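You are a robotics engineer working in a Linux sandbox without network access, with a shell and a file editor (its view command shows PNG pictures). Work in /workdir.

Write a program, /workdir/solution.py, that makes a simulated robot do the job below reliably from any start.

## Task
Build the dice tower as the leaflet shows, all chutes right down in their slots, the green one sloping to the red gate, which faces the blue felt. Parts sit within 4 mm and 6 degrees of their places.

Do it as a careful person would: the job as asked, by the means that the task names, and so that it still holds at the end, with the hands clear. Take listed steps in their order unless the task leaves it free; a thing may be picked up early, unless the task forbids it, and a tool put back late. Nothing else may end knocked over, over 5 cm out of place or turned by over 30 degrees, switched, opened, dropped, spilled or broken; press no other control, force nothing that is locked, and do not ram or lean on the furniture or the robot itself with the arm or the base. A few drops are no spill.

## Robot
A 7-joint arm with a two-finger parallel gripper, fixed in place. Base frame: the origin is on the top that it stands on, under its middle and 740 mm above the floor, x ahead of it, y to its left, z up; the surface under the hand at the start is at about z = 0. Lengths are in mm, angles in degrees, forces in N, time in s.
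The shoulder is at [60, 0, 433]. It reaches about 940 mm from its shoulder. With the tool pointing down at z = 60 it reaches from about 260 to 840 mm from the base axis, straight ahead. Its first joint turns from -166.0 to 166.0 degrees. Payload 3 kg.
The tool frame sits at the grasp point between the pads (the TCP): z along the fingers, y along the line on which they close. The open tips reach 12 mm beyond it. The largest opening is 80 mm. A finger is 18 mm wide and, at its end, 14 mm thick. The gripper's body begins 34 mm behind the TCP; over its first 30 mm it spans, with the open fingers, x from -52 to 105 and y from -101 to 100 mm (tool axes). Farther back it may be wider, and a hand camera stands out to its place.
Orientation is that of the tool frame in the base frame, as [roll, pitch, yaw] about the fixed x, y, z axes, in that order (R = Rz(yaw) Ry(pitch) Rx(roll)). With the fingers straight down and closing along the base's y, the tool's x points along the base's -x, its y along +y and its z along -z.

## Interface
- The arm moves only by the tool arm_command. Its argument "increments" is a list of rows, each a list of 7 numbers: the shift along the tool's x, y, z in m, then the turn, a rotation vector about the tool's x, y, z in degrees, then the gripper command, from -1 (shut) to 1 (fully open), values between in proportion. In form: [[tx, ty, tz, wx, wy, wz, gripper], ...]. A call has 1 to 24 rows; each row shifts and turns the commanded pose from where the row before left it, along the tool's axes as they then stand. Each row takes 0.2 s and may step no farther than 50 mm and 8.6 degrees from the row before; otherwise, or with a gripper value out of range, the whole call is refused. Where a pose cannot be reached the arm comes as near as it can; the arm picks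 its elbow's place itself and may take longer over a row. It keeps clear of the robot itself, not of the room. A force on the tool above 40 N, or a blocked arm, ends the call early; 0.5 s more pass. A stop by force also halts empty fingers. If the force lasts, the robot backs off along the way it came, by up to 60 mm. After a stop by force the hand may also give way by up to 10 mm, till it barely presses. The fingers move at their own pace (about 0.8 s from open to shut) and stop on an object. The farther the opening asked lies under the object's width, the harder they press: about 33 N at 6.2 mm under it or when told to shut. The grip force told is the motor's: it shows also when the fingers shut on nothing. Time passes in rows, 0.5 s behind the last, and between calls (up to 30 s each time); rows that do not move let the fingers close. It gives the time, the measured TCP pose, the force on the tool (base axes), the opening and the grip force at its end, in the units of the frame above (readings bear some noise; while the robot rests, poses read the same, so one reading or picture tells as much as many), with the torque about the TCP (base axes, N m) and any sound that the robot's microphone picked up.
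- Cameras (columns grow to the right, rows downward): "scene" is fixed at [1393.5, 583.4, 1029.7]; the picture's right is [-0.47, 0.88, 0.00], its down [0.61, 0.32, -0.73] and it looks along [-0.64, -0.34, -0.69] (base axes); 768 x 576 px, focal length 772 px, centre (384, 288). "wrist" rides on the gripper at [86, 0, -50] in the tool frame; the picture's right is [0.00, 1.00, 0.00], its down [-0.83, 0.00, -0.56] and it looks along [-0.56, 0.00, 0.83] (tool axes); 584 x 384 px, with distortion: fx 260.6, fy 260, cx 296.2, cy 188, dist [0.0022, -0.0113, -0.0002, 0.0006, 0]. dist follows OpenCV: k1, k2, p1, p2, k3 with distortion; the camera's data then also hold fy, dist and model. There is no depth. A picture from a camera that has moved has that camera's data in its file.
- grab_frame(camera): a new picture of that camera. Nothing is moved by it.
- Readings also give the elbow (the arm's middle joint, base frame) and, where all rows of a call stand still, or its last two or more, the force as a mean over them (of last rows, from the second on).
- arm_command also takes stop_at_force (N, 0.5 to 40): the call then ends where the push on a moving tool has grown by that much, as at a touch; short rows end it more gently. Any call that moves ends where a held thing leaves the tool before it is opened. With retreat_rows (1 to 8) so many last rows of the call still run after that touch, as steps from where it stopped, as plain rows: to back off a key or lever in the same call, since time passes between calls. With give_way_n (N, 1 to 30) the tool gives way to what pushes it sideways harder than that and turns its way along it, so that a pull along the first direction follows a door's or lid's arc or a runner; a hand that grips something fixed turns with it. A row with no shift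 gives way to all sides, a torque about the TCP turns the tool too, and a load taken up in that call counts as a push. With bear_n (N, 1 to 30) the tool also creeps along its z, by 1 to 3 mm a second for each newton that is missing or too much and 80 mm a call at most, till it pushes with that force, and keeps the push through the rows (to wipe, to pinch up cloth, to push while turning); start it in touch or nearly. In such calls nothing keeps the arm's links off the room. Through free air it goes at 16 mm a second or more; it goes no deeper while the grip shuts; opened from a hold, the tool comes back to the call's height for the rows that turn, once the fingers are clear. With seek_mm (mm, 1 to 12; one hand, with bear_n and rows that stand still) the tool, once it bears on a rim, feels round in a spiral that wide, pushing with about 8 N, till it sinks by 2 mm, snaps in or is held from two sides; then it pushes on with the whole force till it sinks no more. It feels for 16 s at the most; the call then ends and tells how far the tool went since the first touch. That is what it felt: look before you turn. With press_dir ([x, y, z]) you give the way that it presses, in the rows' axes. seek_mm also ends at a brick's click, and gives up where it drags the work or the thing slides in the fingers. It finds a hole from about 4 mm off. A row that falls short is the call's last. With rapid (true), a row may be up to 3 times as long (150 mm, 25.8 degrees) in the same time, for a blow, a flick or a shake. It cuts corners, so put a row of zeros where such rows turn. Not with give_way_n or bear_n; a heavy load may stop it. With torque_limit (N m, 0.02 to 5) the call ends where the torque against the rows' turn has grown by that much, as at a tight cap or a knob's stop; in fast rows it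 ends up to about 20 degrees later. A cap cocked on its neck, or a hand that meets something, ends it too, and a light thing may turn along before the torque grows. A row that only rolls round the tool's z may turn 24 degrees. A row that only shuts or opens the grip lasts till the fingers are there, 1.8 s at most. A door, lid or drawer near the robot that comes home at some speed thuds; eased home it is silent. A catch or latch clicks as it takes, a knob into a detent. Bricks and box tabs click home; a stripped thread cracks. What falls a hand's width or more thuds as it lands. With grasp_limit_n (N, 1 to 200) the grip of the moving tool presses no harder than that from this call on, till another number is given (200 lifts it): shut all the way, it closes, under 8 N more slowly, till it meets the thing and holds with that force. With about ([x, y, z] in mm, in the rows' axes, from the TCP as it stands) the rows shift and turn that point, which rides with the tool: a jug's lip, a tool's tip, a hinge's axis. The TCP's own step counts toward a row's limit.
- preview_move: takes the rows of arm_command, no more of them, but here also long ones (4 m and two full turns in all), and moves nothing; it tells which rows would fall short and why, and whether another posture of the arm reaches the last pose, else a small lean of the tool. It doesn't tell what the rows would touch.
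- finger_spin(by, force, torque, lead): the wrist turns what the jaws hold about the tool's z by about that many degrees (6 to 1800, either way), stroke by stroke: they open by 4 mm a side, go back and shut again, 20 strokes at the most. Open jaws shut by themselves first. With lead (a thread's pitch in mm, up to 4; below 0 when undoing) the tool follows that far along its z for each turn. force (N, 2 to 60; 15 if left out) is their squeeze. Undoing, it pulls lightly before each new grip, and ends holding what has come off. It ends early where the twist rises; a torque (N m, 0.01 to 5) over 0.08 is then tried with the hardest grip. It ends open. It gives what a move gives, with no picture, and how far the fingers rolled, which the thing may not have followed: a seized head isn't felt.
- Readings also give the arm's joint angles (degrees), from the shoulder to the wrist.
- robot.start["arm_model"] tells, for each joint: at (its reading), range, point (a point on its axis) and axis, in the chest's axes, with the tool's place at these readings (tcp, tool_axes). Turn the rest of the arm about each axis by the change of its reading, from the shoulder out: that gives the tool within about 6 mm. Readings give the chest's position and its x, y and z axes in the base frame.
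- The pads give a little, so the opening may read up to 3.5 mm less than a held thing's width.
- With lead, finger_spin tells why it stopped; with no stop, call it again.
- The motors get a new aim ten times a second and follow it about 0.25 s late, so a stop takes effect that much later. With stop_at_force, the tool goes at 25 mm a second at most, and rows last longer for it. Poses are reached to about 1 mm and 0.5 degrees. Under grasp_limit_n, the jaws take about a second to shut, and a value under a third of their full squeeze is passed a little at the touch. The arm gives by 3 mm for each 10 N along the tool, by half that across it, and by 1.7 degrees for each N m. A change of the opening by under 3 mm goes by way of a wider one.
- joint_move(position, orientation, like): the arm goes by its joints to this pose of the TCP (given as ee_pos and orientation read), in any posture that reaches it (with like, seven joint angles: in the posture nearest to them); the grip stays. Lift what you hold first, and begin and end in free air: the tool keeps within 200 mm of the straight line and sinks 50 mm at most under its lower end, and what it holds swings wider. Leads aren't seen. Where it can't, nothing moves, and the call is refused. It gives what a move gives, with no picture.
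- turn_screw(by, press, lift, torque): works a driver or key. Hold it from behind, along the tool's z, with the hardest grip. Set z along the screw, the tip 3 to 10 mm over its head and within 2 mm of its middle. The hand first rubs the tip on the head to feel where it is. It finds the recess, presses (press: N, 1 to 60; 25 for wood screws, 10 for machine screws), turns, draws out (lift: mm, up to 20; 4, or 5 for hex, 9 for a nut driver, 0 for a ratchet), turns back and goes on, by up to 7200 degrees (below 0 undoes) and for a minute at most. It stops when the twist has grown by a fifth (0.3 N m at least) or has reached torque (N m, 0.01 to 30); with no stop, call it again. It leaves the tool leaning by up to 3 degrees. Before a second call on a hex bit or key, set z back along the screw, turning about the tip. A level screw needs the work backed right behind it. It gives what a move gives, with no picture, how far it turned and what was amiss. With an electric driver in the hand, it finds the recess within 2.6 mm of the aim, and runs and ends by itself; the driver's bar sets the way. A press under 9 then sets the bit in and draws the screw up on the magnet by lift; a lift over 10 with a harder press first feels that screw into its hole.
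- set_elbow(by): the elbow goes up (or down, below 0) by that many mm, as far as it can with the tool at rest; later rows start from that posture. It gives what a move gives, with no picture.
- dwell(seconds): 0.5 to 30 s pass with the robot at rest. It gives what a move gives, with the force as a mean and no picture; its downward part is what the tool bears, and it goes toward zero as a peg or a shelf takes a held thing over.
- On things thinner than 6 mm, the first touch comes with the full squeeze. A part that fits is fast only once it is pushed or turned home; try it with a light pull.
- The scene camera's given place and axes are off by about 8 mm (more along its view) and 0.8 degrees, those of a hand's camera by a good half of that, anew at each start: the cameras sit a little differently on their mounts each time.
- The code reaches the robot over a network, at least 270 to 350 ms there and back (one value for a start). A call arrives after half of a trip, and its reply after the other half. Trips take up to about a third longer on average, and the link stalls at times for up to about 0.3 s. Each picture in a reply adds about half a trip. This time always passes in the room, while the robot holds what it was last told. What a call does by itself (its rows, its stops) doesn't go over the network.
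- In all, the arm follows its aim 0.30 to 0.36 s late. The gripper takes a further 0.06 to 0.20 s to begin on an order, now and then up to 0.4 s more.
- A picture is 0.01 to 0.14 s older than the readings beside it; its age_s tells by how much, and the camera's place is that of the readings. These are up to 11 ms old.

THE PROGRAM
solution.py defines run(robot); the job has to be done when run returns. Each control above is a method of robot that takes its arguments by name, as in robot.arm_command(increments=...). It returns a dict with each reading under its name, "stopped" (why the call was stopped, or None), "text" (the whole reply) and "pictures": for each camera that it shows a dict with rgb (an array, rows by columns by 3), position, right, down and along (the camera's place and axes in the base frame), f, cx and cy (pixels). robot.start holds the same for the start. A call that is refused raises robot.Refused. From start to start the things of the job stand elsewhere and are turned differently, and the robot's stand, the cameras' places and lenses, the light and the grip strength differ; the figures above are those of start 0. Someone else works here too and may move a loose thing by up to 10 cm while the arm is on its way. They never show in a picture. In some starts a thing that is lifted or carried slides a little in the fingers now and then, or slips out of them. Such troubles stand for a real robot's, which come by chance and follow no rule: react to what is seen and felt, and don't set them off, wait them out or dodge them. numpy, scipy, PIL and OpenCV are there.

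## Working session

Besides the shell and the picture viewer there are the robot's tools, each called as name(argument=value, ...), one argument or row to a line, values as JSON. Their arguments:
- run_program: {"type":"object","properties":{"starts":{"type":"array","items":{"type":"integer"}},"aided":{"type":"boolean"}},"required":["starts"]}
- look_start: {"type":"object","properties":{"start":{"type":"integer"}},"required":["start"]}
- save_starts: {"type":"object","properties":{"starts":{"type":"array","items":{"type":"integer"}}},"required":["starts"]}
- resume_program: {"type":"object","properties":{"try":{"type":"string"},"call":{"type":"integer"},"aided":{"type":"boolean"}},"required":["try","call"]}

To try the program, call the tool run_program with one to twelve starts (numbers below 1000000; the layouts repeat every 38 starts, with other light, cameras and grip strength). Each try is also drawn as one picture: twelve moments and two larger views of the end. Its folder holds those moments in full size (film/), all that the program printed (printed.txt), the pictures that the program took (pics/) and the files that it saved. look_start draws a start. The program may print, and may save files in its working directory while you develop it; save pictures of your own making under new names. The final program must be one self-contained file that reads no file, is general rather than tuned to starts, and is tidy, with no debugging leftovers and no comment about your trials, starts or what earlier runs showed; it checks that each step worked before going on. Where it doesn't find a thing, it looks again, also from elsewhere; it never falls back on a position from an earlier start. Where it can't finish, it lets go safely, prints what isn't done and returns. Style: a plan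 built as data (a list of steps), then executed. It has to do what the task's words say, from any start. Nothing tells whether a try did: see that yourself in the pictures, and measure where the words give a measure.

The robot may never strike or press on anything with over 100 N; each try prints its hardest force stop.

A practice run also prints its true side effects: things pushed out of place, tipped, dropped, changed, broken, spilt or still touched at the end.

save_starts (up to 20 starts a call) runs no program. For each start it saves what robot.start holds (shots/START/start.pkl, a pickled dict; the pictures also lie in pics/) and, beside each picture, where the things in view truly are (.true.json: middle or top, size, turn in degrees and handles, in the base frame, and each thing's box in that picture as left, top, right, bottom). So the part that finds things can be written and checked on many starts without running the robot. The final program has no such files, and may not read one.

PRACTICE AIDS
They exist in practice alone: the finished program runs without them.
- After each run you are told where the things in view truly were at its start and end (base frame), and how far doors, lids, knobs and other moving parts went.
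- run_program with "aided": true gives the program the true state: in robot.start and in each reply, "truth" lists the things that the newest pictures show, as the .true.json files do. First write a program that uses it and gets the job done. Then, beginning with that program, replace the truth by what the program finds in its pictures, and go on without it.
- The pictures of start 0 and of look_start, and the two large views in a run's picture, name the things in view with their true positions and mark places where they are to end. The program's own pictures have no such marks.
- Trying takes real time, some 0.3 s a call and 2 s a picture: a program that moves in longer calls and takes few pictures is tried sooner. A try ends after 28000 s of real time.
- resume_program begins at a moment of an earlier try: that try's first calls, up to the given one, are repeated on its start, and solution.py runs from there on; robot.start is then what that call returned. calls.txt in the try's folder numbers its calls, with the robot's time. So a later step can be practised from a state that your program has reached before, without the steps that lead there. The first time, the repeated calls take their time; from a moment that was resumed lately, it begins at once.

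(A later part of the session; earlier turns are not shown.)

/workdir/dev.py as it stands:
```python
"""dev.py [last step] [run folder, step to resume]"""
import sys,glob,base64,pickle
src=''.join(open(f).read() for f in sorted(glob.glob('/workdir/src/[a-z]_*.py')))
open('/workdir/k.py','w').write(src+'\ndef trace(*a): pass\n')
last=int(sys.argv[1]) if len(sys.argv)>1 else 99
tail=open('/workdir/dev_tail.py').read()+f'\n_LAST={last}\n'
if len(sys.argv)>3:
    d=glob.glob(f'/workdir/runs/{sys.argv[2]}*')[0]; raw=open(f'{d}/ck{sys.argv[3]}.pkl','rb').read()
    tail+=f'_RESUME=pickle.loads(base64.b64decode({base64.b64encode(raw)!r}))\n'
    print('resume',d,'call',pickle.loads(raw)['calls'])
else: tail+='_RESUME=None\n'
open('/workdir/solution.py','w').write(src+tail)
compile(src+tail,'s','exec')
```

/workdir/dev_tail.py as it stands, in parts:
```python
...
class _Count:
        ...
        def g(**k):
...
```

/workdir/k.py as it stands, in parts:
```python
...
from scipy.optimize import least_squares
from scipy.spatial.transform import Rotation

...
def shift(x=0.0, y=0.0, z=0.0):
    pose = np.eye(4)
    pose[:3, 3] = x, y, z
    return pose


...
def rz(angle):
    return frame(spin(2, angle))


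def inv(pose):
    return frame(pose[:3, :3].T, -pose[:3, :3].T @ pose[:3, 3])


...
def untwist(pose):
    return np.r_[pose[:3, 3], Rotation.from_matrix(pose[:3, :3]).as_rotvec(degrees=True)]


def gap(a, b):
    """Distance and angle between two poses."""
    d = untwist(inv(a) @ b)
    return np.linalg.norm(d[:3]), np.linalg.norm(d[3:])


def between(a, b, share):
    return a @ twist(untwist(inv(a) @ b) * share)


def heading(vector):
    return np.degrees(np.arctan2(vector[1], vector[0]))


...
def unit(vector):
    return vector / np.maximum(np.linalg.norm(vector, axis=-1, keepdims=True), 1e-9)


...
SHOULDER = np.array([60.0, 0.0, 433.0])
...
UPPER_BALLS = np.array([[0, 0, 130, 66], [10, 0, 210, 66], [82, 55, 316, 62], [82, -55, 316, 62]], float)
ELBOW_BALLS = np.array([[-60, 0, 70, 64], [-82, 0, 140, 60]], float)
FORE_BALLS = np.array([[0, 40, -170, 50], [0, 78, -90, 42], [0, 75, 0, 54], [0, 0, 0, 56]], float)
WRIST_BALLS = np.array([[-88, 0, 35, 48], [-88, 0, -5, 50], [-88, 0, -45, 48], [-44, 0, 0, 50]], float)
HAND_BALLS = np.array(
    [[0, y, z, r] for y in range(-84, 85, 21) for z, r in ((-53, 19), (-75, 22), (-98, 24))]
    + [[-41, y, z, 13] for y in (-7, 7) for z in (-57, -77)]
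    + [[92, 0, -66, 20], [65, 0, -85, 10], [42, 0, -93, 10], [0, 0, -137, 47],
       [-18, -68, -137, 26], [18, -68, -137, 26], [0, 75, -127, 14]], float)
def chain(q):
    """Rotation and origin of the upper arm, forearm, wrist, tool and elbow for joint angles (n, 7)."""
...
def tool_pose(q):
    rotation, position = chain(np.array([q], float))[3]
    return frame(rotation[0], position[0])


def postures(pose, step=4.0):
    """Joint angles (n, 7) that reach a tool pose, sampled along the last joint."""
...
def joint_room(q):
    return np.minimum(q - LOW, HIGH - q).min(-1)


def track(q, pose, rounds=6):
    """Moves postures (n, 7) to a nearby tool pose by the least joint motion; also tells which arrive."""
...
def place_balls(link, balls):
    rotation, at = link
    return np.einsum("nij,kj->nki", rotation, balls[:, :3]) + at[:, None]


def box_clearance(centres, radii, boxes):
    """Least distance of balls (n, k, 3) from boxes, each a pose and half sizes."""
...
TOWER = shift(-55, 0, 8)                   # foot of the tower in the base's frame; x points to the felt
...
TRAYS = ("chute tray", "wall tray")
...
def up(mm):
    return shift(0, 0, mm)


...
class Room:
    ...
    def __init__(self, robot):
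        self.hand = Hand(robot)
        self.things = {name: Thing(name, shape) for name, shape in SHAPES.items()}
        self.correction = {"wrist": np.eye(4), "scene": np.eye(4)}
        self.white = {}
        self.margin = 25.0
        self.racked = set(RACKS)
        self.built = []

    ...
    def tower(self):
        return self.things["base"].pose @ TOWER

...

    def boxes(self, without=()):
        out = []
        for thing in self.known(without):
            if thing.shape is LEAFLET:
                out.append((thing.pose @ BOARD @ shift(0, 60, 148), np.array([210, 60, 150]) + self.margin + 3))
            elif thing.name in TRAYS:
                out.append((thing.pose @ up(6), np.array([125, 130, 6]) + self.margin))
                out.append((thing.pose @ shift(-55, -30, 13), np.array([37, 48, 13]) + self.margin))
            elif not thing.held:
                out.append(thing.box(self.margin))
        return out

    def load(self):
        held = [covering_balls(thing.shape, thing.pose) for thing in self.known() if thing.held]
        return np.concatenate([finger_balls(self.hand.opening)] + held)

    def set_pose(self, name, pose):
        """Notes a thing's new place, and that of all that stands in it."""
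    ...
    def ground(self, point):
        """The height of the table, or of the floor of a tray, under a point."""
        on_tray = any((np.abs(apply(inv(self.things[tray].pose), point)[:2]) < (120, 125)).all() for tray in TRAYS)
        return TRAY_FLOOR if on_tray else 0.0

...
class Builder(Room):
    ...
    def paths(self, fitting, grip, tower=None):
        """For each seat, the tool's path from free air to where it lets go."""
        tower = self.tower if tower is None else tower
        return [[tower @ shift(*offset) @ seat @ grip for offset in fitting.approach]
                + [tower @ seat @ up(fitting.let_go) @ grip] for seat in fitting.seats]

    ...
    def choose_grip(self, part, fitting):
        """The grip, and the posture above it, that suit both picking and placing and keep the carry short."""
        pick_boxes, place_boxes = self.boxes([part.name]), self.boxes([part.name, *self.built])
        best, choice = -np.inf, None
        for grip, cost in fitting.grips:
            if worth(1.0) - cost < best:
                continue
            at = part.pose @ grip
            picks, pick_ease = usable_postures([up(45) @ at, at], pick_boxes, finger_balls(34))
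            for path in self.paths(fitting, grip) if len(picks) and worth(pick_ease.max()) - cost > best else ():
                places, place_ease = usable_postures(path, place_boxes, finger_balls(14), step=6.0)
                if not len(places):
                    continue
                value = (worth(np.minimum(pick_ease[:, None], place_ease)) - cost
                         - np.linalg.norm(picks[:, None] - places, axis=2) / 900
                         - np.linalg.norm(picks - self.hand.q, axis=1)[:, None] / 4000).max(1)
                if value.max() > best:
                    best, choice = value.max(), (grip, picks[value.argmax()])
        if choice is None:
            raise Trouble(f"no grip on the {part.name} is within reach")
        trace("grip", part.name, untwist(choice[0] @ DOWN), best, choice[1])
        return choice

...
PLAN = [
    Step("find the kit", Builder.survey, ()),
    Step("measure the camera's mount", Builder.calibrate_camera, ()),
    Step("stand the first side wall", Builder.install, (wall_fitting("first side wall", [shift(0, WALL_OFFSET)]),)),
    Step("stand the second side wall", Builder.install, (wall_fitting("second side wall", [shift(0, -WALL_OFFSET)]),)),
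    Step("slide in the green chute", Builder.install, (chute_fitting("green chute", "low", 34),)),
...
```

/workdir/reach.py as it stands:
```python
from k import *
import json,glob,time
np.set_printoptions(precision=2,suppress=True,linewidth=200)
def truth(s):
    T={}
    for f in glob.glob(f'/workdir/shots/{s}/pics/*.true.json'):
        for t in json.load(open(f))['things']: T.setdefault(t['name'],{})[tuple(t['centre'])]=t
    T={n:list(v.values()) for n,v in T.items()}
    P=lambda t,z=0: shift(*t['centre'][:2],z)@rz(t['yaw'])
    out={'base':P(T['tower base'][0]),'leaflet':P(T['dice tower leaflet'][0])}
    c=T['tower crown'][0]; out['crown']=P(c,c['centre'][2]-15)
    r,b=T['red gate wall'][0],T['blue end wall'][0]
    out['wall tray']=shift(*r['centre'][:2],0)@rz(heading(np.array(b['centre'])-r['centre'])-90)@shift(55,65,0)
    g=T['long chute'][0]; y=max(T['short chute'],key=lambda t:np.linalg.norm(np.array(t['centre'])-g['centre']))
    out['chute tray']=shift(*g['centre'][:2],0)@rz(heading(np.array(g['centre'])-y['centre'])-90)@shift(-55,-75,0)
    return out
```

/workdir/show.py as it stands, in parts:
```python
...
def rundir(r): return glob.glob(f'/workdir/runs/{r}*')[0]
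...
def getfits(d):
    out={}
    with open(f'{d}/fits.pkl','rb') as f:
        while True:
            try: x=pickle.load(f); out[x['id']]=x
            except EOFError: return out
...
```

```bash
cd /workdir && python3 show.py 013_start1 f11 f12 && python3 - <<'E'
from show import *
import reach
np.set_printoptions(precision=1,suppress=True)
L=pickle.load(open('layouts.pkl','rb'))
for s in (0,1,5):
    F=getfits(rundir(f'013_start{s}'))
    for i,f in F.items():
        if 'tray' in f['name'] or f['name']=='leaflet':
            print(s,i,f['name'],untwist(inv(L[s][f['name']])@f['before']),untwist(inv(L[s][f['name']])@f['after']))
import json
for t in json.load(open('shots/1/pics/000_scene.true.json'))['things']: print(t)
E
```

```text
0 10 leaflet [-1.1 -0.8  0.   0.   0.   0.8] [ 1.4 -2.1 -0.   0.   0.   0.3]
0 11 wall tray [ 6.8 -3.4  0.   0.   0.  -2.1] [-4.2 -2.6  0.  -0.  -0.  -0.6]
0 12 chute tray [ 4.8  1.   0.   0.   0.  -1.4] [ 0.2 -2.   0.   0.  -0.  -0.3]
1 10 leaflet [-0.8  2.3  0.   0.   0.  -1.1] [-0.9 -1.  -0.  -0.  -0.   0.2]
1 11 wall tray [ 2.9 -4.8  0.   0.   0.  -6. ] [-0.5 -1.5  0.   0.   0.  -0.7]
1 12 chute tray [-6.8 -1.3  0.   0.   0.   2.5] [ 3.3 -0.4  0.   0.   0.  -0.1]
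5 10 leaflet [3.7 6.3 0.  0.  0.  0.3] [ 6.5 16.5  0.  -0.  -0.   0.4]
5 11 wall tray [2.2 1.3 0.  0.  0.  1.2] [-3.6 -1.1  0.   0.  -0.   0.1]
5 12 chute tray [ 3.1  2.4  0.   0.   0.  -1.5] [ 1.2 -1.   0.  -0.  -0.   0.1]
{'name': 'tower base', 'centre': [442.0, 276.0, 14.0], 'size': [210.0, 100.0, 28.0], 'yaw': 122.0, 'tilt': 0, 'foot_top_z': [0.0, 28.0], 'box': [416, 190, 495, 320]}
{'name': 'long chute', 'centre': [744.0, 234.0, 42.0], 'size': [74.0, 5.0, 68.0], 'yaw': -161.0, 'tilt': 0, 'foot_top_z': [8.0, 76.0], 'box': [278, 140, 325, 163]}
{'name': 'short chute', 'centre': [721.0, 301.0, 29.0], 'size': [74.0, 5.0, 41.0], 'yaw': -161.0, 'tilt': 0, 'foot_top_z': [8.0, 49.0], 'box': [274, 186, 320, 200]}
{'name': 'short chute', 'centre': [698.0, 367.0, 29.0], 'size': [74.0, 5.0, 41.0], 'yaw': -161.0, 'tilt': 0, 'foot_top_z': [8.0, 49.0], 'box': [267, 226, 314, 239]}
{'name': 'slotted side wall', 'centre': [802.0, 403.0, 95.0], 'size': [56.0, 5.0, 174.0], 'yaw': -161.0, 'tilt': 0, 'foot_top_z': [8.0, 183.0], 'box': [182, 183, 242, 230]}
{'name': 'slotted side wall', 'centre': [825.0, 337.0, 95.0], 'size': [56.0, 5.0, 174.0], 'yaw': 19.0, 'tilt': 0, 'foot_top_z': [8.0, 183.0], 'box': [192, 140, 250, 191]}
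{'name': 'blue end wall', 'centre': [210.0, 357.0, 95.0], 'size': [66.0, 5.0, 174.0], 'yaw': -176.0, 'tilt': 0, 'foot_top_z': [8.0, 183.0], 'box': [549, 326, 625, 366]}
{'name': 'red gate wall', 'centre': [206.0, 427.0, 95.0], 'size': [66.0, 5.0, 174.0], 'yaw': -176.0, 'tilt': 0, 'foot_top_z': [8.0, 183.0], 'box': [534, 374, 609, 408]}
{'name': 'tower crown', 'centre': [88.0, 369.0, 23.0], 'size': [78.0, 78.0, 30.0], 'yaw': 121.0, 'tilt': 0, 'foot_top_z': [8.0, 38.0], 'box': [606, 369, 672, 427]}
{'name': 'dice tower leaflet', 'centre': [491.0, 15.0, 133.0], 'size': [420.0, 193.0, 265.0], 'yaw': -178.0, 'tilt': 0, 'foot_top_z': [0.0, 265.0], 'box': [359, 0, 673, 205]}
{'name': 'tower wall tray', 'centre': [155.0, 358.0, 13.0], 'size': [250.0, 260.0, 26.0], 'yaw': -176.0, 'tilt': 0, 'foot_top_z': [0.0, 26.0], 'box': [495, 273, 696, 485]}
{'name': 'tower chute tray', 'centre': [772.0, 323.0, 13.0], 'size': [250.0, 260.0, 26.0], 'yaw': -161.0, 'tilt': 0, 'foot_top_z': [0.0, 26.0], 'box': [179, 122, 350, 281]}
```

View /workdir/v/a.jpg

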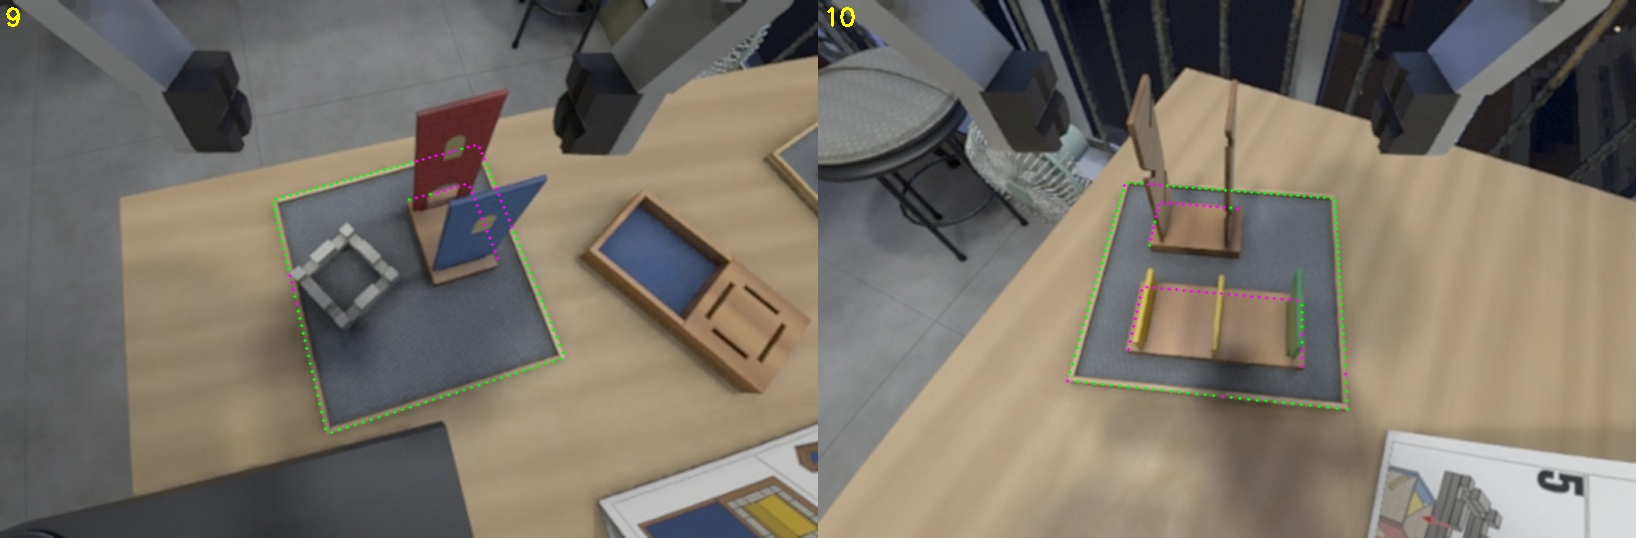

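```bash
cd /workdir && cp -r src src_v2 && cat > src/c_plan.py <<'E'
# ------------------------------------------------------------------------- motion planning

TABLE = (shift(0, 0, -500), np.array([3000.0, 3000, 500]))
STAND = [(shift(-30, 50, 50), np.array([175.0, 175, 50])), (shift(-160, 175, 800), np.array([45.0, 45, 800]))]
COLUMN = (shift(45, 0, 250), np.array([85.0, 75, 250]))
NO_LOAD = np.zeros((0, 4))


def finger_balls(opening):
    return np.array([[0, side * (opening / 2 + out), z, radius] for side in (-1, 1)
                     for out, z, radius in ((7, 2, 10), (14, -14, 11), (18, -28, 11))], float)


def clearance(q, boxes, load=NO_LOAD, hand_credit=0.0):
    """Least room between the surroundings and the arm with its load, for postures (n, 7)."""
    upper, fore, wrist, tool, elbow = chain(q)
    hand = np.concatenate([HAND_BALLS, load])
    arm = np.concatenate([place_balls(upper, UPPER_BALLS), place_balls(elbow, ELBOW_BALLS),
                          place_balls(fore, FORE_BALLS)], 1)
    end = np.concatenate([place_balls(wrist, WRIST_BALLS), place_balls(tool, hand)], 1)
    arm_radii = np.r_[UPPER_BALLS[:, 3], ELBOW_BALLS[:, 3], FORE_BALLS[:, 3]]
    end_radii = np.r_[WRIST_BALLS[:, 3], hand[:, 3] - hand_credit]
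    fixed = [TABLE] + STAND
    own = np.linalg.norm(end[:, len(WRIST_BALLS):, None] - arm[:, None, :-2], axis=3)
    return np.min([box_clearance(arm, arm_radii, boxes + fixed),
                   box_clearance(end, end_radii, boxes + fixed + [COLUMN]),
                   (own - hand[:, 3, None] - arm_radii[:-2]).min((1, 2)) + 15, elbow[1][:, 2] - 330], 0)


def subdivide(path, mm, degrees):
    """The poses along a path at steps no larger than those given, without the first."""
    out = []
    for a, b in zip(path, path[1:]):
        distance, angle = gap(a, b)
        count = max(1, int(np.ceil(max(distance / mm, angle / degrees))))
        out += [between(a, b, (i + 1) / count) for i in range(count)]
    return out


def rate(q, path, boxes, load=NO_LOAD):
    """How comfortably postures (n, 7) at a path's start get along it: 1 is easy, below 0 is not at all."""
    ease = np.ones(len(q))
    for pose in [path[0]] + subdivide(path, 35, 10):
        live = ease > 0
        if not live.any():
            break
        q = q.copy()
        moved, arrived = track(q[live], pose)
        arrived &= np.abs(moved - q[live]).max(1) < 30
        q[live] = moved
        here = np.minimum((joint_room(moved) - 1) / 18, (clearance(moved, boxes, load, 8) - 10) / 20)
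        ease[live] = np.minimum(ease[live], np.where(arrived, here, -1))
    return ease


def worth(ease):
    """Ease counts for much where it is scarce, and for little where there is enough."""
    return np.minimum(ease, 0.5) + 0.15 * ease


def usable_postures(path, boxes, load=NO_LOAD, step=4.0):
    """The postures in which a path can be begun, with the ease of each and a cost for how twisted it is."""
    q = postures(path[0], step)
    q = q[np.abs(q[:, 4]) < 125]
    ease = rate(q, path, boxes, load)
    q, ease = q[ease > 0], ease[ease > 0]
    return q, ease, (q[:, 2] ** 2 + q[:, 4] ** 2) / 300 ** 2


def best_posture(paths, boxes, near, load=NO_LOAD, step=4.0):
    """Of some paths, the handiest one from a given posture: its worth, its index and the posture to begin it in."""
    options = [(-np.inf, None, None)]
    for index, path in enumerate(paths):
        q, ease, strain = usable_postures(path, boxes, load, step)
        options += zip(worth(ease) - strain - np.linalg.norm(q - near, axis=1) / 900, itertools.repeat(index), q)
    return max(options, key=lambda option: option[0])


def stopovers(start, goal, count):
    """Postures that may serve on the way between two others: above either, and scattered in between."""
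    rng = np.random.default_rng(count)
    ends = []
    for q in (start, goal):
        pose = tool_pose(q)
        inward = unit((SHOULDER - pose[:3, 3]) * [1, 1, 0]) * np.clip((np.hypot(*pose[:2, 3]) - 500) / 300, -0.5, 1)
        lifted = [q]
        for height in (40, 90, 150, 220):
            moved, arrived = track([lifted[-1]], shift(*height * (Z + inward)) @ pose)
            lifted.append(moved[0] if arrived[0] else lifted[-1])
        ends.append(np.array(lifted[1:]))
    a, b = (end[rng.integers(0, 4, count)] for end in ends)
    scattered = a + (b - a) * rng.uniform(0, 1, (count, 1)) + rng.normal(0, 1, (count, 7)) * np.linspace(
        0, count / 4, count)[:, None]
    return np.concatenate([*ends, scattered])


def route(start, goal, boxes, load, margin):
    """Postures that lead from one posture to another by straight joint paths, or None; the tool's way is kept short."""
    for count in (0, 60, 160):
        nodes = stopovers(start, goal, count) if count else np.zeros((0, 7))
        nodes = np.r_[[start, goal], nodes[joint_room(nodes) > 3]]
        room = clearance(nodes, boxes, load)
        keep = (room > np.minimum(margin, room[:2].min() + 5)) | (np.arange(len(nodes)) < 2)
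        nodes, allowed = nodes[keep], np.minimum(margin, room[keep] - 3)
        at = chain(nodes)[3][1]
        midway = chain(((nodes[:, None] + nodes) / 2).reshape(-1, 7))[3][1].reshape(len(nodes), -1, 3)
        length = np.linalg.norm(midway - at, axis=2)
        cost = 0.5 + np.linalg.norm(nodes[:, None] - nodes, axis=2) / 150 + (length + length.T) / 200
        share, checked = np.linspace(0, 1, 40), set()
        for _ in range(400):
            total, before = dijkstra(cost, indices=1, return_predecessors=True)
            if np.isinf(total[0]):
                break
            way = [0]
            while way[-1] != 1:
                way.append(before[way[-1]])
            for i, j in set(zip(way, way[1:])) - checked:
                need = np.minimum(margin, np.minimum(allowed[i] + 100 * share, allowed[j] + 100 * share[::-1]))
                if (clearance(nodes[i] + (nodes[j] - nodes[i]) * share[:, None], boxes, load) < need).any():
                    cost[i, j] = cost[j, i] = np.inf
                    break
                checked.add((i, j))
            else:
                return list(nodes[way[1:]])
    return None


def short_legs(start, goal):
    """Splits a straight joint path till the tool stays close to a straight line on each piece."""
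    share = np.linspace(0, 1, 15)[:, None]
    at = chain(start + (goal - start) * share)[3][1]
    bow = np.linalg.norm(at - at[0] - (at[-1] - at[0]) * share, axis=1).max()
    if bow < 130 and at[:, 2].min() > min(at[0, 2], at[-1, 2]) - 25:
        return [goal]
    middle = (start + goal) / 2
    return short_legs(start, middle) + short_legs(middle, goal)


E
python3 - <<'E'
import re
def sub(f,a,b):
    s=open(f).read(); assert a in s,(f,a); open(f,'w').write(s.replace(a,b))
sub('src/a_geom.py','from scipy.spatial','from scipy.sparse.csgraph import dijkstra\nfrom scipy.spatial')
sub('src/g_room.py','''    def boxes(self, without=()):
        out = []
''','''    def fence(self):
        """Boxes behind the leaflet and past both trays: the arm stays over the table, for walls may stand there."""
        first, second, leaflet = (self.things[name].pose[:3, 3] for name in (*TRAYS, "leaflet"))
        along = unit(second - first)
        back = unit(leaflet - first - along * ((leaflet - first) @ along))
        return [(shift(*point + out * (beyond + 500)) @ rz(heading(out)), np.array([500.0, 3000, 3000]))
                for point, out, beyond in ((leaflet, back, 230), (first, -along, 400), (second, along, 400))]

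    def boxes(self, without=()):
        out = list(self.limits)
''')
sub('src/g_room.py','''        self.margin = 25.0
''','''        self.margin = 25.0
        self.limits = []
''')
sub('src/h_build.py','''            picks, pick_ease = usable_postures(''','''            picks, pick_ease, pick_strain = usable_postures(''')
sub('src/h_build.py','''                places, place_ease = usable''','''                places, place_ease, place_strain = usable''')
sub('src/h_build.py','''place_ease)) - cost
''','''place_ease)) - cost - (pick_strain[:, None] + place_strain) / 2
''')
E
cat > ease.py <<'E'
from k import *
import pickle,sys,time
np.set_printoptions(precision=0,suppress=True,linewidth=220)
L=pickle.load(open('layouts.pkl','rb'))
L[25]['leaflet']=shift(500,15)@rz(180)
class R:
    def __init__(s,n): s.start=pickle.load(open(f'shots/{n}/start.pkl','rb'))
def setup(s,cls=None,robot=None):
    B=(cls or Builder)(robot or R(s))
    for n in ('base','leaflet','chute tray','wall tray','crown'): B.set_pose(n,L[s][n])
    c=B.things['crown']; c.pose=up(B.ground(c.pose[:3,3]))@c.pose
    B.limits=B.fence(); B.margin=2.
    return B
FIT=[st.arguments[0] for st in PLAN if st.arguments and isinstance(st.arguments[0],Fitting)]
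if __name__=='__main__':
  for s in map(int,sys.argv[1:]):
    B=setup(s); out='%2d'%s
    for f in FIT:
        part=B.things[f.part]; pb,qb=B.boxes([f.part]),B.boxes([f.part,*B.built]); best=[0,0,0]
        for grip,cost in f.grips:
            at=part.pose@grip
            e1=usable_postures([up(45)@at,at],pb,finger_balls(34),6.)[1]; e1=e1.max() if len(e1) else 0
            e2=0
            for path in B.paths(f,grip):
                e=usable_postures(path,qb,finger_balls(14),6.)[1]; e2=max(e2,e.max() if len(e) else 0)
            best=np.maximum(best,[e1,e2,min(e1,e2)])
            if best[2]>.8: break
        out+=' |%3.0f %3.0f %3.0f'%tuple(best*99)
        part.pose=B.tower@f.seats[0]; B.built.append(f.part); B.racked.discard(f.part)
    print(out,flush=True)
E
python3 dev.py; (python3 ease.py $(seq 0 18) > e1.txt &  python3 ease.py $(seq 19 37) > e2.txt; wait); cat e1.txt e2.txt
```

```text
 0 | 71  99  71 | 50  99  24 | 92   0   0 | 57   0   0 | 57   0   0 | 82  99  82 | 99  99  99 | 31  99  31
 1 | 78  99  78 | 99  99  99 | 99   0   0 | 56  99  56 | 56  67  56 | 82  99  82 | 99  99  99 | 31  99  31
 2 | 82  99  82 | 89  99  89 | 99   0   0 | 56  99  56 | 56   0   0 | 61  99  61 | 99  99  99 | 58  99  58
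 3 | 82  99  82 | 99  99  99 | 84   0   0 | 56  99  56 | 56   0   0 | 82  99  82 | 99  99  99 | 31  99  31
 4 | 78  99  78 | 73  99  73 | 99  40  40 | 56  99  56 | 57  62  57 | 82  99  82 | 99  99  99 | 31  99  31
 5 | 78  99  78 | 46  99  46 | 39  94  39 | 57  99  57 | 57  99  57 | 82  99  82 | 99  99  99 | 31  99  31
 6 | 37  99  37 | 99  99  99 | 99   5   5 | 56  99  56 |  0  99   0 | 82  99  82 | 99  99  99 | 31  99  31
 7 | 61  99  61 | 99  99  99 | 99  80  80 | 56   0   0 | 56  99  56 | 82  99  82 | 82  99  82 | 31  99  31
 8 | 61  99  61 | 99  99  99 | 99  99  99 | 56  99  56 | 56  99  56 | 82  99  82 | 99  99  99 | 31  99  31
 9 | 62  99  62 | 68  99  68 | 99  99  99 | 56  99  56 | 57  99  57 | 82  99  82 | 99  99  99 | 31  99  31
10 | 82  99  82 | 78  99  78 | 99   0   0 | 57  99  57 | 56  99  56 | 82  99  82 | 99  99  99 | 31  99  31
11 | 82  99  82 | 99  99  99 | 88   8   8 | 56  99  56 | 56  99  56 | 85  99  85 | 99  99  99 | 58  99  58
12 | 78  99  78 | 99  99  99 | 99   0   0 | 56  99  56 | 56   0   0 | 82  99  82 | 80  99  80 | 31  99  31
13 | 61  99  61 | 99  99  99 | 99   0   0 | 56  99  56 | 56  47  47 | 82  99  82 | 90  99  90 | 31  99  31
14 | 61  99  61 | 99  99  99 | 99  99  99 | 56  99  56 | 56  99  56 | 82  99  82 | 94  99  94 | 31  99  31
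15 | 62  99  62 | 45  99  45 | 83  99  83 | 57  99  57 | 56  99  56 | 82  99  82 | 99  99  99 | 30  99  30
16 | 61  99  61 | 56  99  56 | 99  99  99 | 57  99  57 | 57  94  57 | 82  99  82 | 99  99  99 | 58  99  58
17 | 61  99  61 | 46  99  46 | 88  99  88 | 57  99  57 | 56  99  56 | 85  99  85 | 99  99  99 | 31  99  31
18 | 61  99  61 | 50  99  50 | 99  99  99 | 57  99  57 | 56  99  56 | 82  99  82 | 99  99  99 | 31  99  31
19 | 79  99  79 | 83  99  83 | 99   0   0 | 56  99  56 | 56   0   0 | 82  99  82 | 99  99  99 | 31  99  31
20 | 82  99  82 | 99  99  99 | 94  99  94 | 56  99  56 | 56  99  56 | 82  99  82 | 99  99  99 | 31  99  31
21 | 82  99  82 | 99  99  99 | 99  99  99 | 56  99  56 | 56  99  56 | 82  99  82 | 80  99  80 | 31  99  31
22 | 78  99  78 | 74  99  74 | 99   0   0 | 56  99  56 | 56   0   0 | 82  99  82 | 99  99  99 | 31  99  31
23 | 72  99  72 | 99  99  99 | 99   0   0 | 56  99  56 | 56   0   0 | 82  99  82 | 81  99  81 | 31  99  31
24 | 82  99  82 | 78  99  78 | 99  99  99 | 56  99  56 | 56  99  56 | 82  99  82 | 99  99  99 | 31  99  31
25 | 61  99  61 | 99  99  99 | 99  99  99 | 56  99  56 | 56  99  56 | 82  99  82 | 97  99  97 | 31  99  31
26 | 66  99  66 | 41  99  41 | 77  49  49 | 57  99  57 | 57  99  57 | 82  99  82 | 99  99  99 | 31  99  31
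27 | 70  99  70 | 80  99  80 | 99   0   0 | 56  99  56 | 56   0   0 | 82  99  82 | 99  99  99 | 31  99  31
28 | 70  99  70 | 88  99  88 | 91   0   0 | 57  99  57 | 56  52  52 | 85  99  85 | 81  99  81 | 59  99  59
29 | 82  99  82 | 60  99  60 | 97  99  97 | 56  99  56 | 57  99  57 | 82  99  82 | 99  99  99 | 31  99  31
30 | 61  99  61 | 92  99  92 | 99   0   0 | 56  99  56 | 56  18  18 | 82  99  82 | 84  99  84 | 31  99  31
31 | 85  99  85 | 99  99  99 | 99   0   0 | 56   0   0 | 55  99  55 | 80  99  80 | 42  99  42 | 31  99  31
32 | 80  99  80 | 80  99  80 | 99  99  99 | 56  99  56 | 56  99  56 | 82  99  82 | 99  99  99 | 31  99  31
33 | 64  99  64 | 55  99  20 | 99   0   0 | 57   0   0 | 57  99  57 | 82  99  82 | 99  99  99 | 31  99  31
34 | 66  99  66 | 99  99  99 | 99  99  99 | 56  99  56 | 56  99  56 | 82  99  82 | 99  99  99 | 31  99  31
35 | 82  99  82 | 67  99  67 | 97  66  66 | 56  99  56 | 56  72  56 | 80  99  80 | 99  99  99 | 31  99  31
36 | 61  99  61 | 53  99  32 | 99   0   0 | 57   0   0 | 57  11  11 | 82  99  82 | 99  99  99 | 31  99  31
37 | 85  99  85 | 80  99  80 | 99  99  99 | 57  99  57 | 56  99  56 | 82  99  82 | 99  99  99 | 31  99  31
```

```bash
cd /workdir && cat > ease2.py <<'E'
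from ease import *
for s in map(int,sys.argv[1:]):
    B=setup(s); out='%2d'%s
    for f in FIT[:5]:
        part=B.things[f.part]
        if 'chute' in f.part:
            def ev(boxes,lim):
                best=(0,np.zeros(7))
                for path in B.paths(f,f.grips[0][0]):
                    q=postures(path[0],3.); q=q[abs(q[:,4])<lim]
                    if not len(q): continue
                    e=rate(q,path,boxes,finger_balls(14))
                    if e.max()>best[0]: best=(e.max(),q[e.argmax()])
                return best
            qb=B.boxes([f.part,*B.built])
            r=[ev(qb,125),ev(qb,200),ev([],125),ev(B.limits,200),ev([],200)]
            out+=' |'+' '.join('%2.0f'%(99*x[0]) for x in r)+(' '+str(r[1][1][3:6]) if r[0][0]<.2 else '')
        part.pose=B.tower@f.seats[0]; B.built.append(f.part); B.racked.discard(f.part)
    print(out,flush=True)
E
(python3 ease2.py 0 1 2 3 6 7 10 11 12 13 > e1.txt &  python3 ease2.py 19 22 23 27 28 30 31 33 36 > e2.txt; wait); cat e1.txt e2.txt
```

```text
 0 | 0  0  0  0  0 [0. 0. 0.] | 0 99  0 99 99 [144. 140.  29.] | 0  0  0  0  0 [0. 0. 0.]
 1 | 0  0 99 99 99 [0. 0. 0.] |99 99 99 99 99 |67 67 99 99 99
 2 | 0  4  0  4  4 [165. 156.  40.] |99 99 99 99 99 | 0 34  0 34 43 [167. 144.  33.]
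 3 | 0  0 99 99 99 [0. 0. 0.] |99 99 99 99 99 | 0  0 99 99 99 [0. 0. 0.]
 6 | 9  9  9  9  9 [ 30.  -1. 113.] |99 99 99 99 99 |99 99 99 99 99
 7 |80 80 80 80 80 | 0 99  0 99 99 [ 152. -131.   61.] |99 99 99 99 99
10 | 0  0 99 99 99 [0. 0. 0.] |99 99 99 99 99 |99 99 99 99 99
11 | 8  8 99 99 99 [114. -61.  76.] |99 99 99 99 99 |99 99 99 99 99
12 | 0  0 99 99 99 [0. 0. 0.] |99 99 99 99 99 | 0  0 99 99 99 [0. 0. 0.]
13 | 0  0  0 70 70 [0. 0. 0.] |99 99 99 99 99 |50 73 50 73 86
19 | 0  0  0  0  0 [0. 0. 0.] |99 99 99 99 99 | 0  0  0  0  0 [0. 0. 0.]
22 | 0 17  0 17 17 [ 164. -153.   39.] |99 99 99 99 99 | 0 54  0 54 54 [ 161. -153.   20.]
23 | 0  0 99 99 99 [0. 0. 0.] |99 99 99 99 99 | 0  0 99 99 99 [0. 0. 0.]
27 | 0  0  0  0  0 [0. 0. 0.] |99 99 99 99 99 | 0  0  0  0  0 [0. 0. 0.]
28 | 0  0  0  0  0 [0. 0. 0.] |99 99 99 99 99 |53 53 53 53 53
30 | 0  0 99 99 99 [0. 0. 0.] |99 99 99 99 99 |18 18 99 99 99 [142. -69.  23.]
31 | 0  0  0  0  0 [0. 0. 0.] | 0 99  0 99 99 [144. 134.  23.] |99 99 99 99 99
33 | 0  0 99 99 99 [0. 0. 0.] | 0 32  0 32 32 [159. 152.  43.] |99 99 99 99 99
36 | 0  0  0  0  0 [0. 0. 0.] | 0 93  0 93 93 [147. 140.  37.] |11 11 55 55 55 [ 33.  54. 127.]
```

```bash
cd /workdir && cat > ease3.py <<'E'
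from ease import *
def chute_ease(B,tower,step=8.):
    worst=1
    for i in (2,3,4):
        f=FIT[i]; qb=B.boxes(['base','first side wall','second side wall']+[g.part for g in FIT[2:i+1]]); e=0
        for path in B.paths(f,f.grips[0][0],tower):
            r=usable_postures([path[0],path[-1]],qb,finger_balls(14),step)[1]; e=max(e,r.max() if len(r) else 0)
            if e>=worst: break
        worst=min(worst,e)
        if worst<=0: break
    return worst
for s in map(int,sys.argv[1:]):
    B=setup(s); base=B.things['base'].pose; out='%2d'%s; t0=time.time()
    for turn in (-90,-65,-45,-25,0,25,45,65,90):
        e0=chute_ease(B,base@rz(turn)@TOWER)
        e1=max(chute_ease(B,rz(0)@shift(42*np.cos(a),42*np.sin(a))@base@rz(turn)@TOWER) for a in np.radians(np.arange(0,360,60))) if abs(turn)<30 else np.nan
        out+=' | %d: %2.0f'%(turn,99*e0)+(' (%2.0f)'%(99*e1) if abs(turn)<30 else '')
    print(out,round(time.time()-t0),flush=True)
E
(python3 ease3.py 0 1 2 3 6 7 10 11 12 13 > e1.txt &  python3 ease3.py 19 22 23 27 28 30 31 33 36 > e2.txt; wait); cat e1.txt e2.txt
```

```text
 0 | -90: 99 | -65: 99 | -45:  0 | -25:  0 ( 0) | 0:  0 ( 0) | 25: 71 (98) | 45: 93 | 65: 99 | 90:  0 2
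 1 | -90:  0 | -65:  0 | -45:  0 | -25:  0 ( 0) | 0:  0 (28) | 25: 99 (99) | 45: 99 | 65:  0 | 90:  0 3
 2 | -90:  0 | -65:  0 | -45:  0 | -25:  0 ( 0) | 0:  0 ( 0) | 25: 78 (99) | 45: 16 | 65: 99 | 90: 55 3
 3 | -90:  0 | -65:  0 | -45:  0 | -25:  0 (24) | 0:  0 ( 0) | 25: 98 (99) | 45: 99 | 65: 99 | 90: 76 2
 6 | -90: 99 | -65:  0 | -45:  0 | -25:  0 ( 0) | 0:  9 (99) | 25: 99 (99) | 45: 99 | 65:  0 | 90:  0 2
 7 | -90:  0 | -65:  0 | -45:  0 | -25: 99 (99) | 0:  0 (62) | 25:  0 ( 0) | 45:  0 | 65: 99 | 90: 99 2
10 | -90:  0 | -65:  0 | -45:  0 | -25: 99 (99) | 0:  0 (99) | 25:  0 ( 0) | 45:  0 | 65: 45 | 90:  0 2
11 | -90:  0 | -65:  0 | -45: 76 | -25: 99 (99) | 0:  8 (99) | 25:  0 (26) | 45:  0 | 65:  0 | 90:  0 2
12 | -90: 99 | -65: 99 | -45: 96 | -25:  0 (76) | 0:  0 (15) | 25:  0 ( 0) | 45:  0 | 65: 20 | 90: 49 1
13 | -90:  0 | -65:  0 | -45:  0 | -25:  0 ( 0) | 0:  0 ( 0) | 25:  0 (40) | 45:  0 | 65: 99 | 90: 99 1
19 | -90: 37 | -65: 99 | -45: 99 | -25: 96 (99) | 0:  0 ( 0) | 25:  0 ( 0) | 45:  0 | 65:  0 | 90:  0 2
22 | -90: 99 | -65: 99 | -45: 28 | -25: 39 (99) | 0:  0 ( 0) | 25:  0 ( 0) | 45: 40 | 65: 99 | 90: 99 3
23 | -90:  0 | -65:  0 | -45:  0 | -25:  0 ( 0) | 0:  0 ( 0) | 25:  0 ( 0) | 45: 99 | 65: 92 | 90:  0 1
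27 | -90:  0 | -65:  0 | -45:  0 | -25:  0 ( 0) | 0:  0 ( 0) | 25: 99 (99) | 45: 99 | 65: 99 | 90:  0 1
28 | -90: 99 | -65:  0 | -45:  0 | -25:  0 ( 0) | 0:  0 (99) | 25:  0 (59) | 45:  0 | 65:  0 | 90:  0 1
30 | -90:  0 | -65: 99 | -45: 99 | -25: 20 (81) | 0:  0 (64) | 25:  0 ( 0) | 45:  0 | 65:  0 | 90: 99 2
31 | -90: 92 | -65:  0 | -45:  0 | -25:  0 ( 0) | 0:  0 (74) | 25: 99 (99) | 45: 99 | 65: 99 | 90: 99 2
33 | -90: 99 | -65: 99 | -45: 99 | -25:  0 ( 0) | 0:  0 ( 0) | 25: 99 (99) | 45: 99 | 65:  0 | 90:  0 2
36 | -90: 99 | -65: 99 | -45:  0 | -25:  0 ( 0) | 0:  0 ( 0) | 25: 96 (99) | 45: 55 | 65:  0 | 90:  0 2
```

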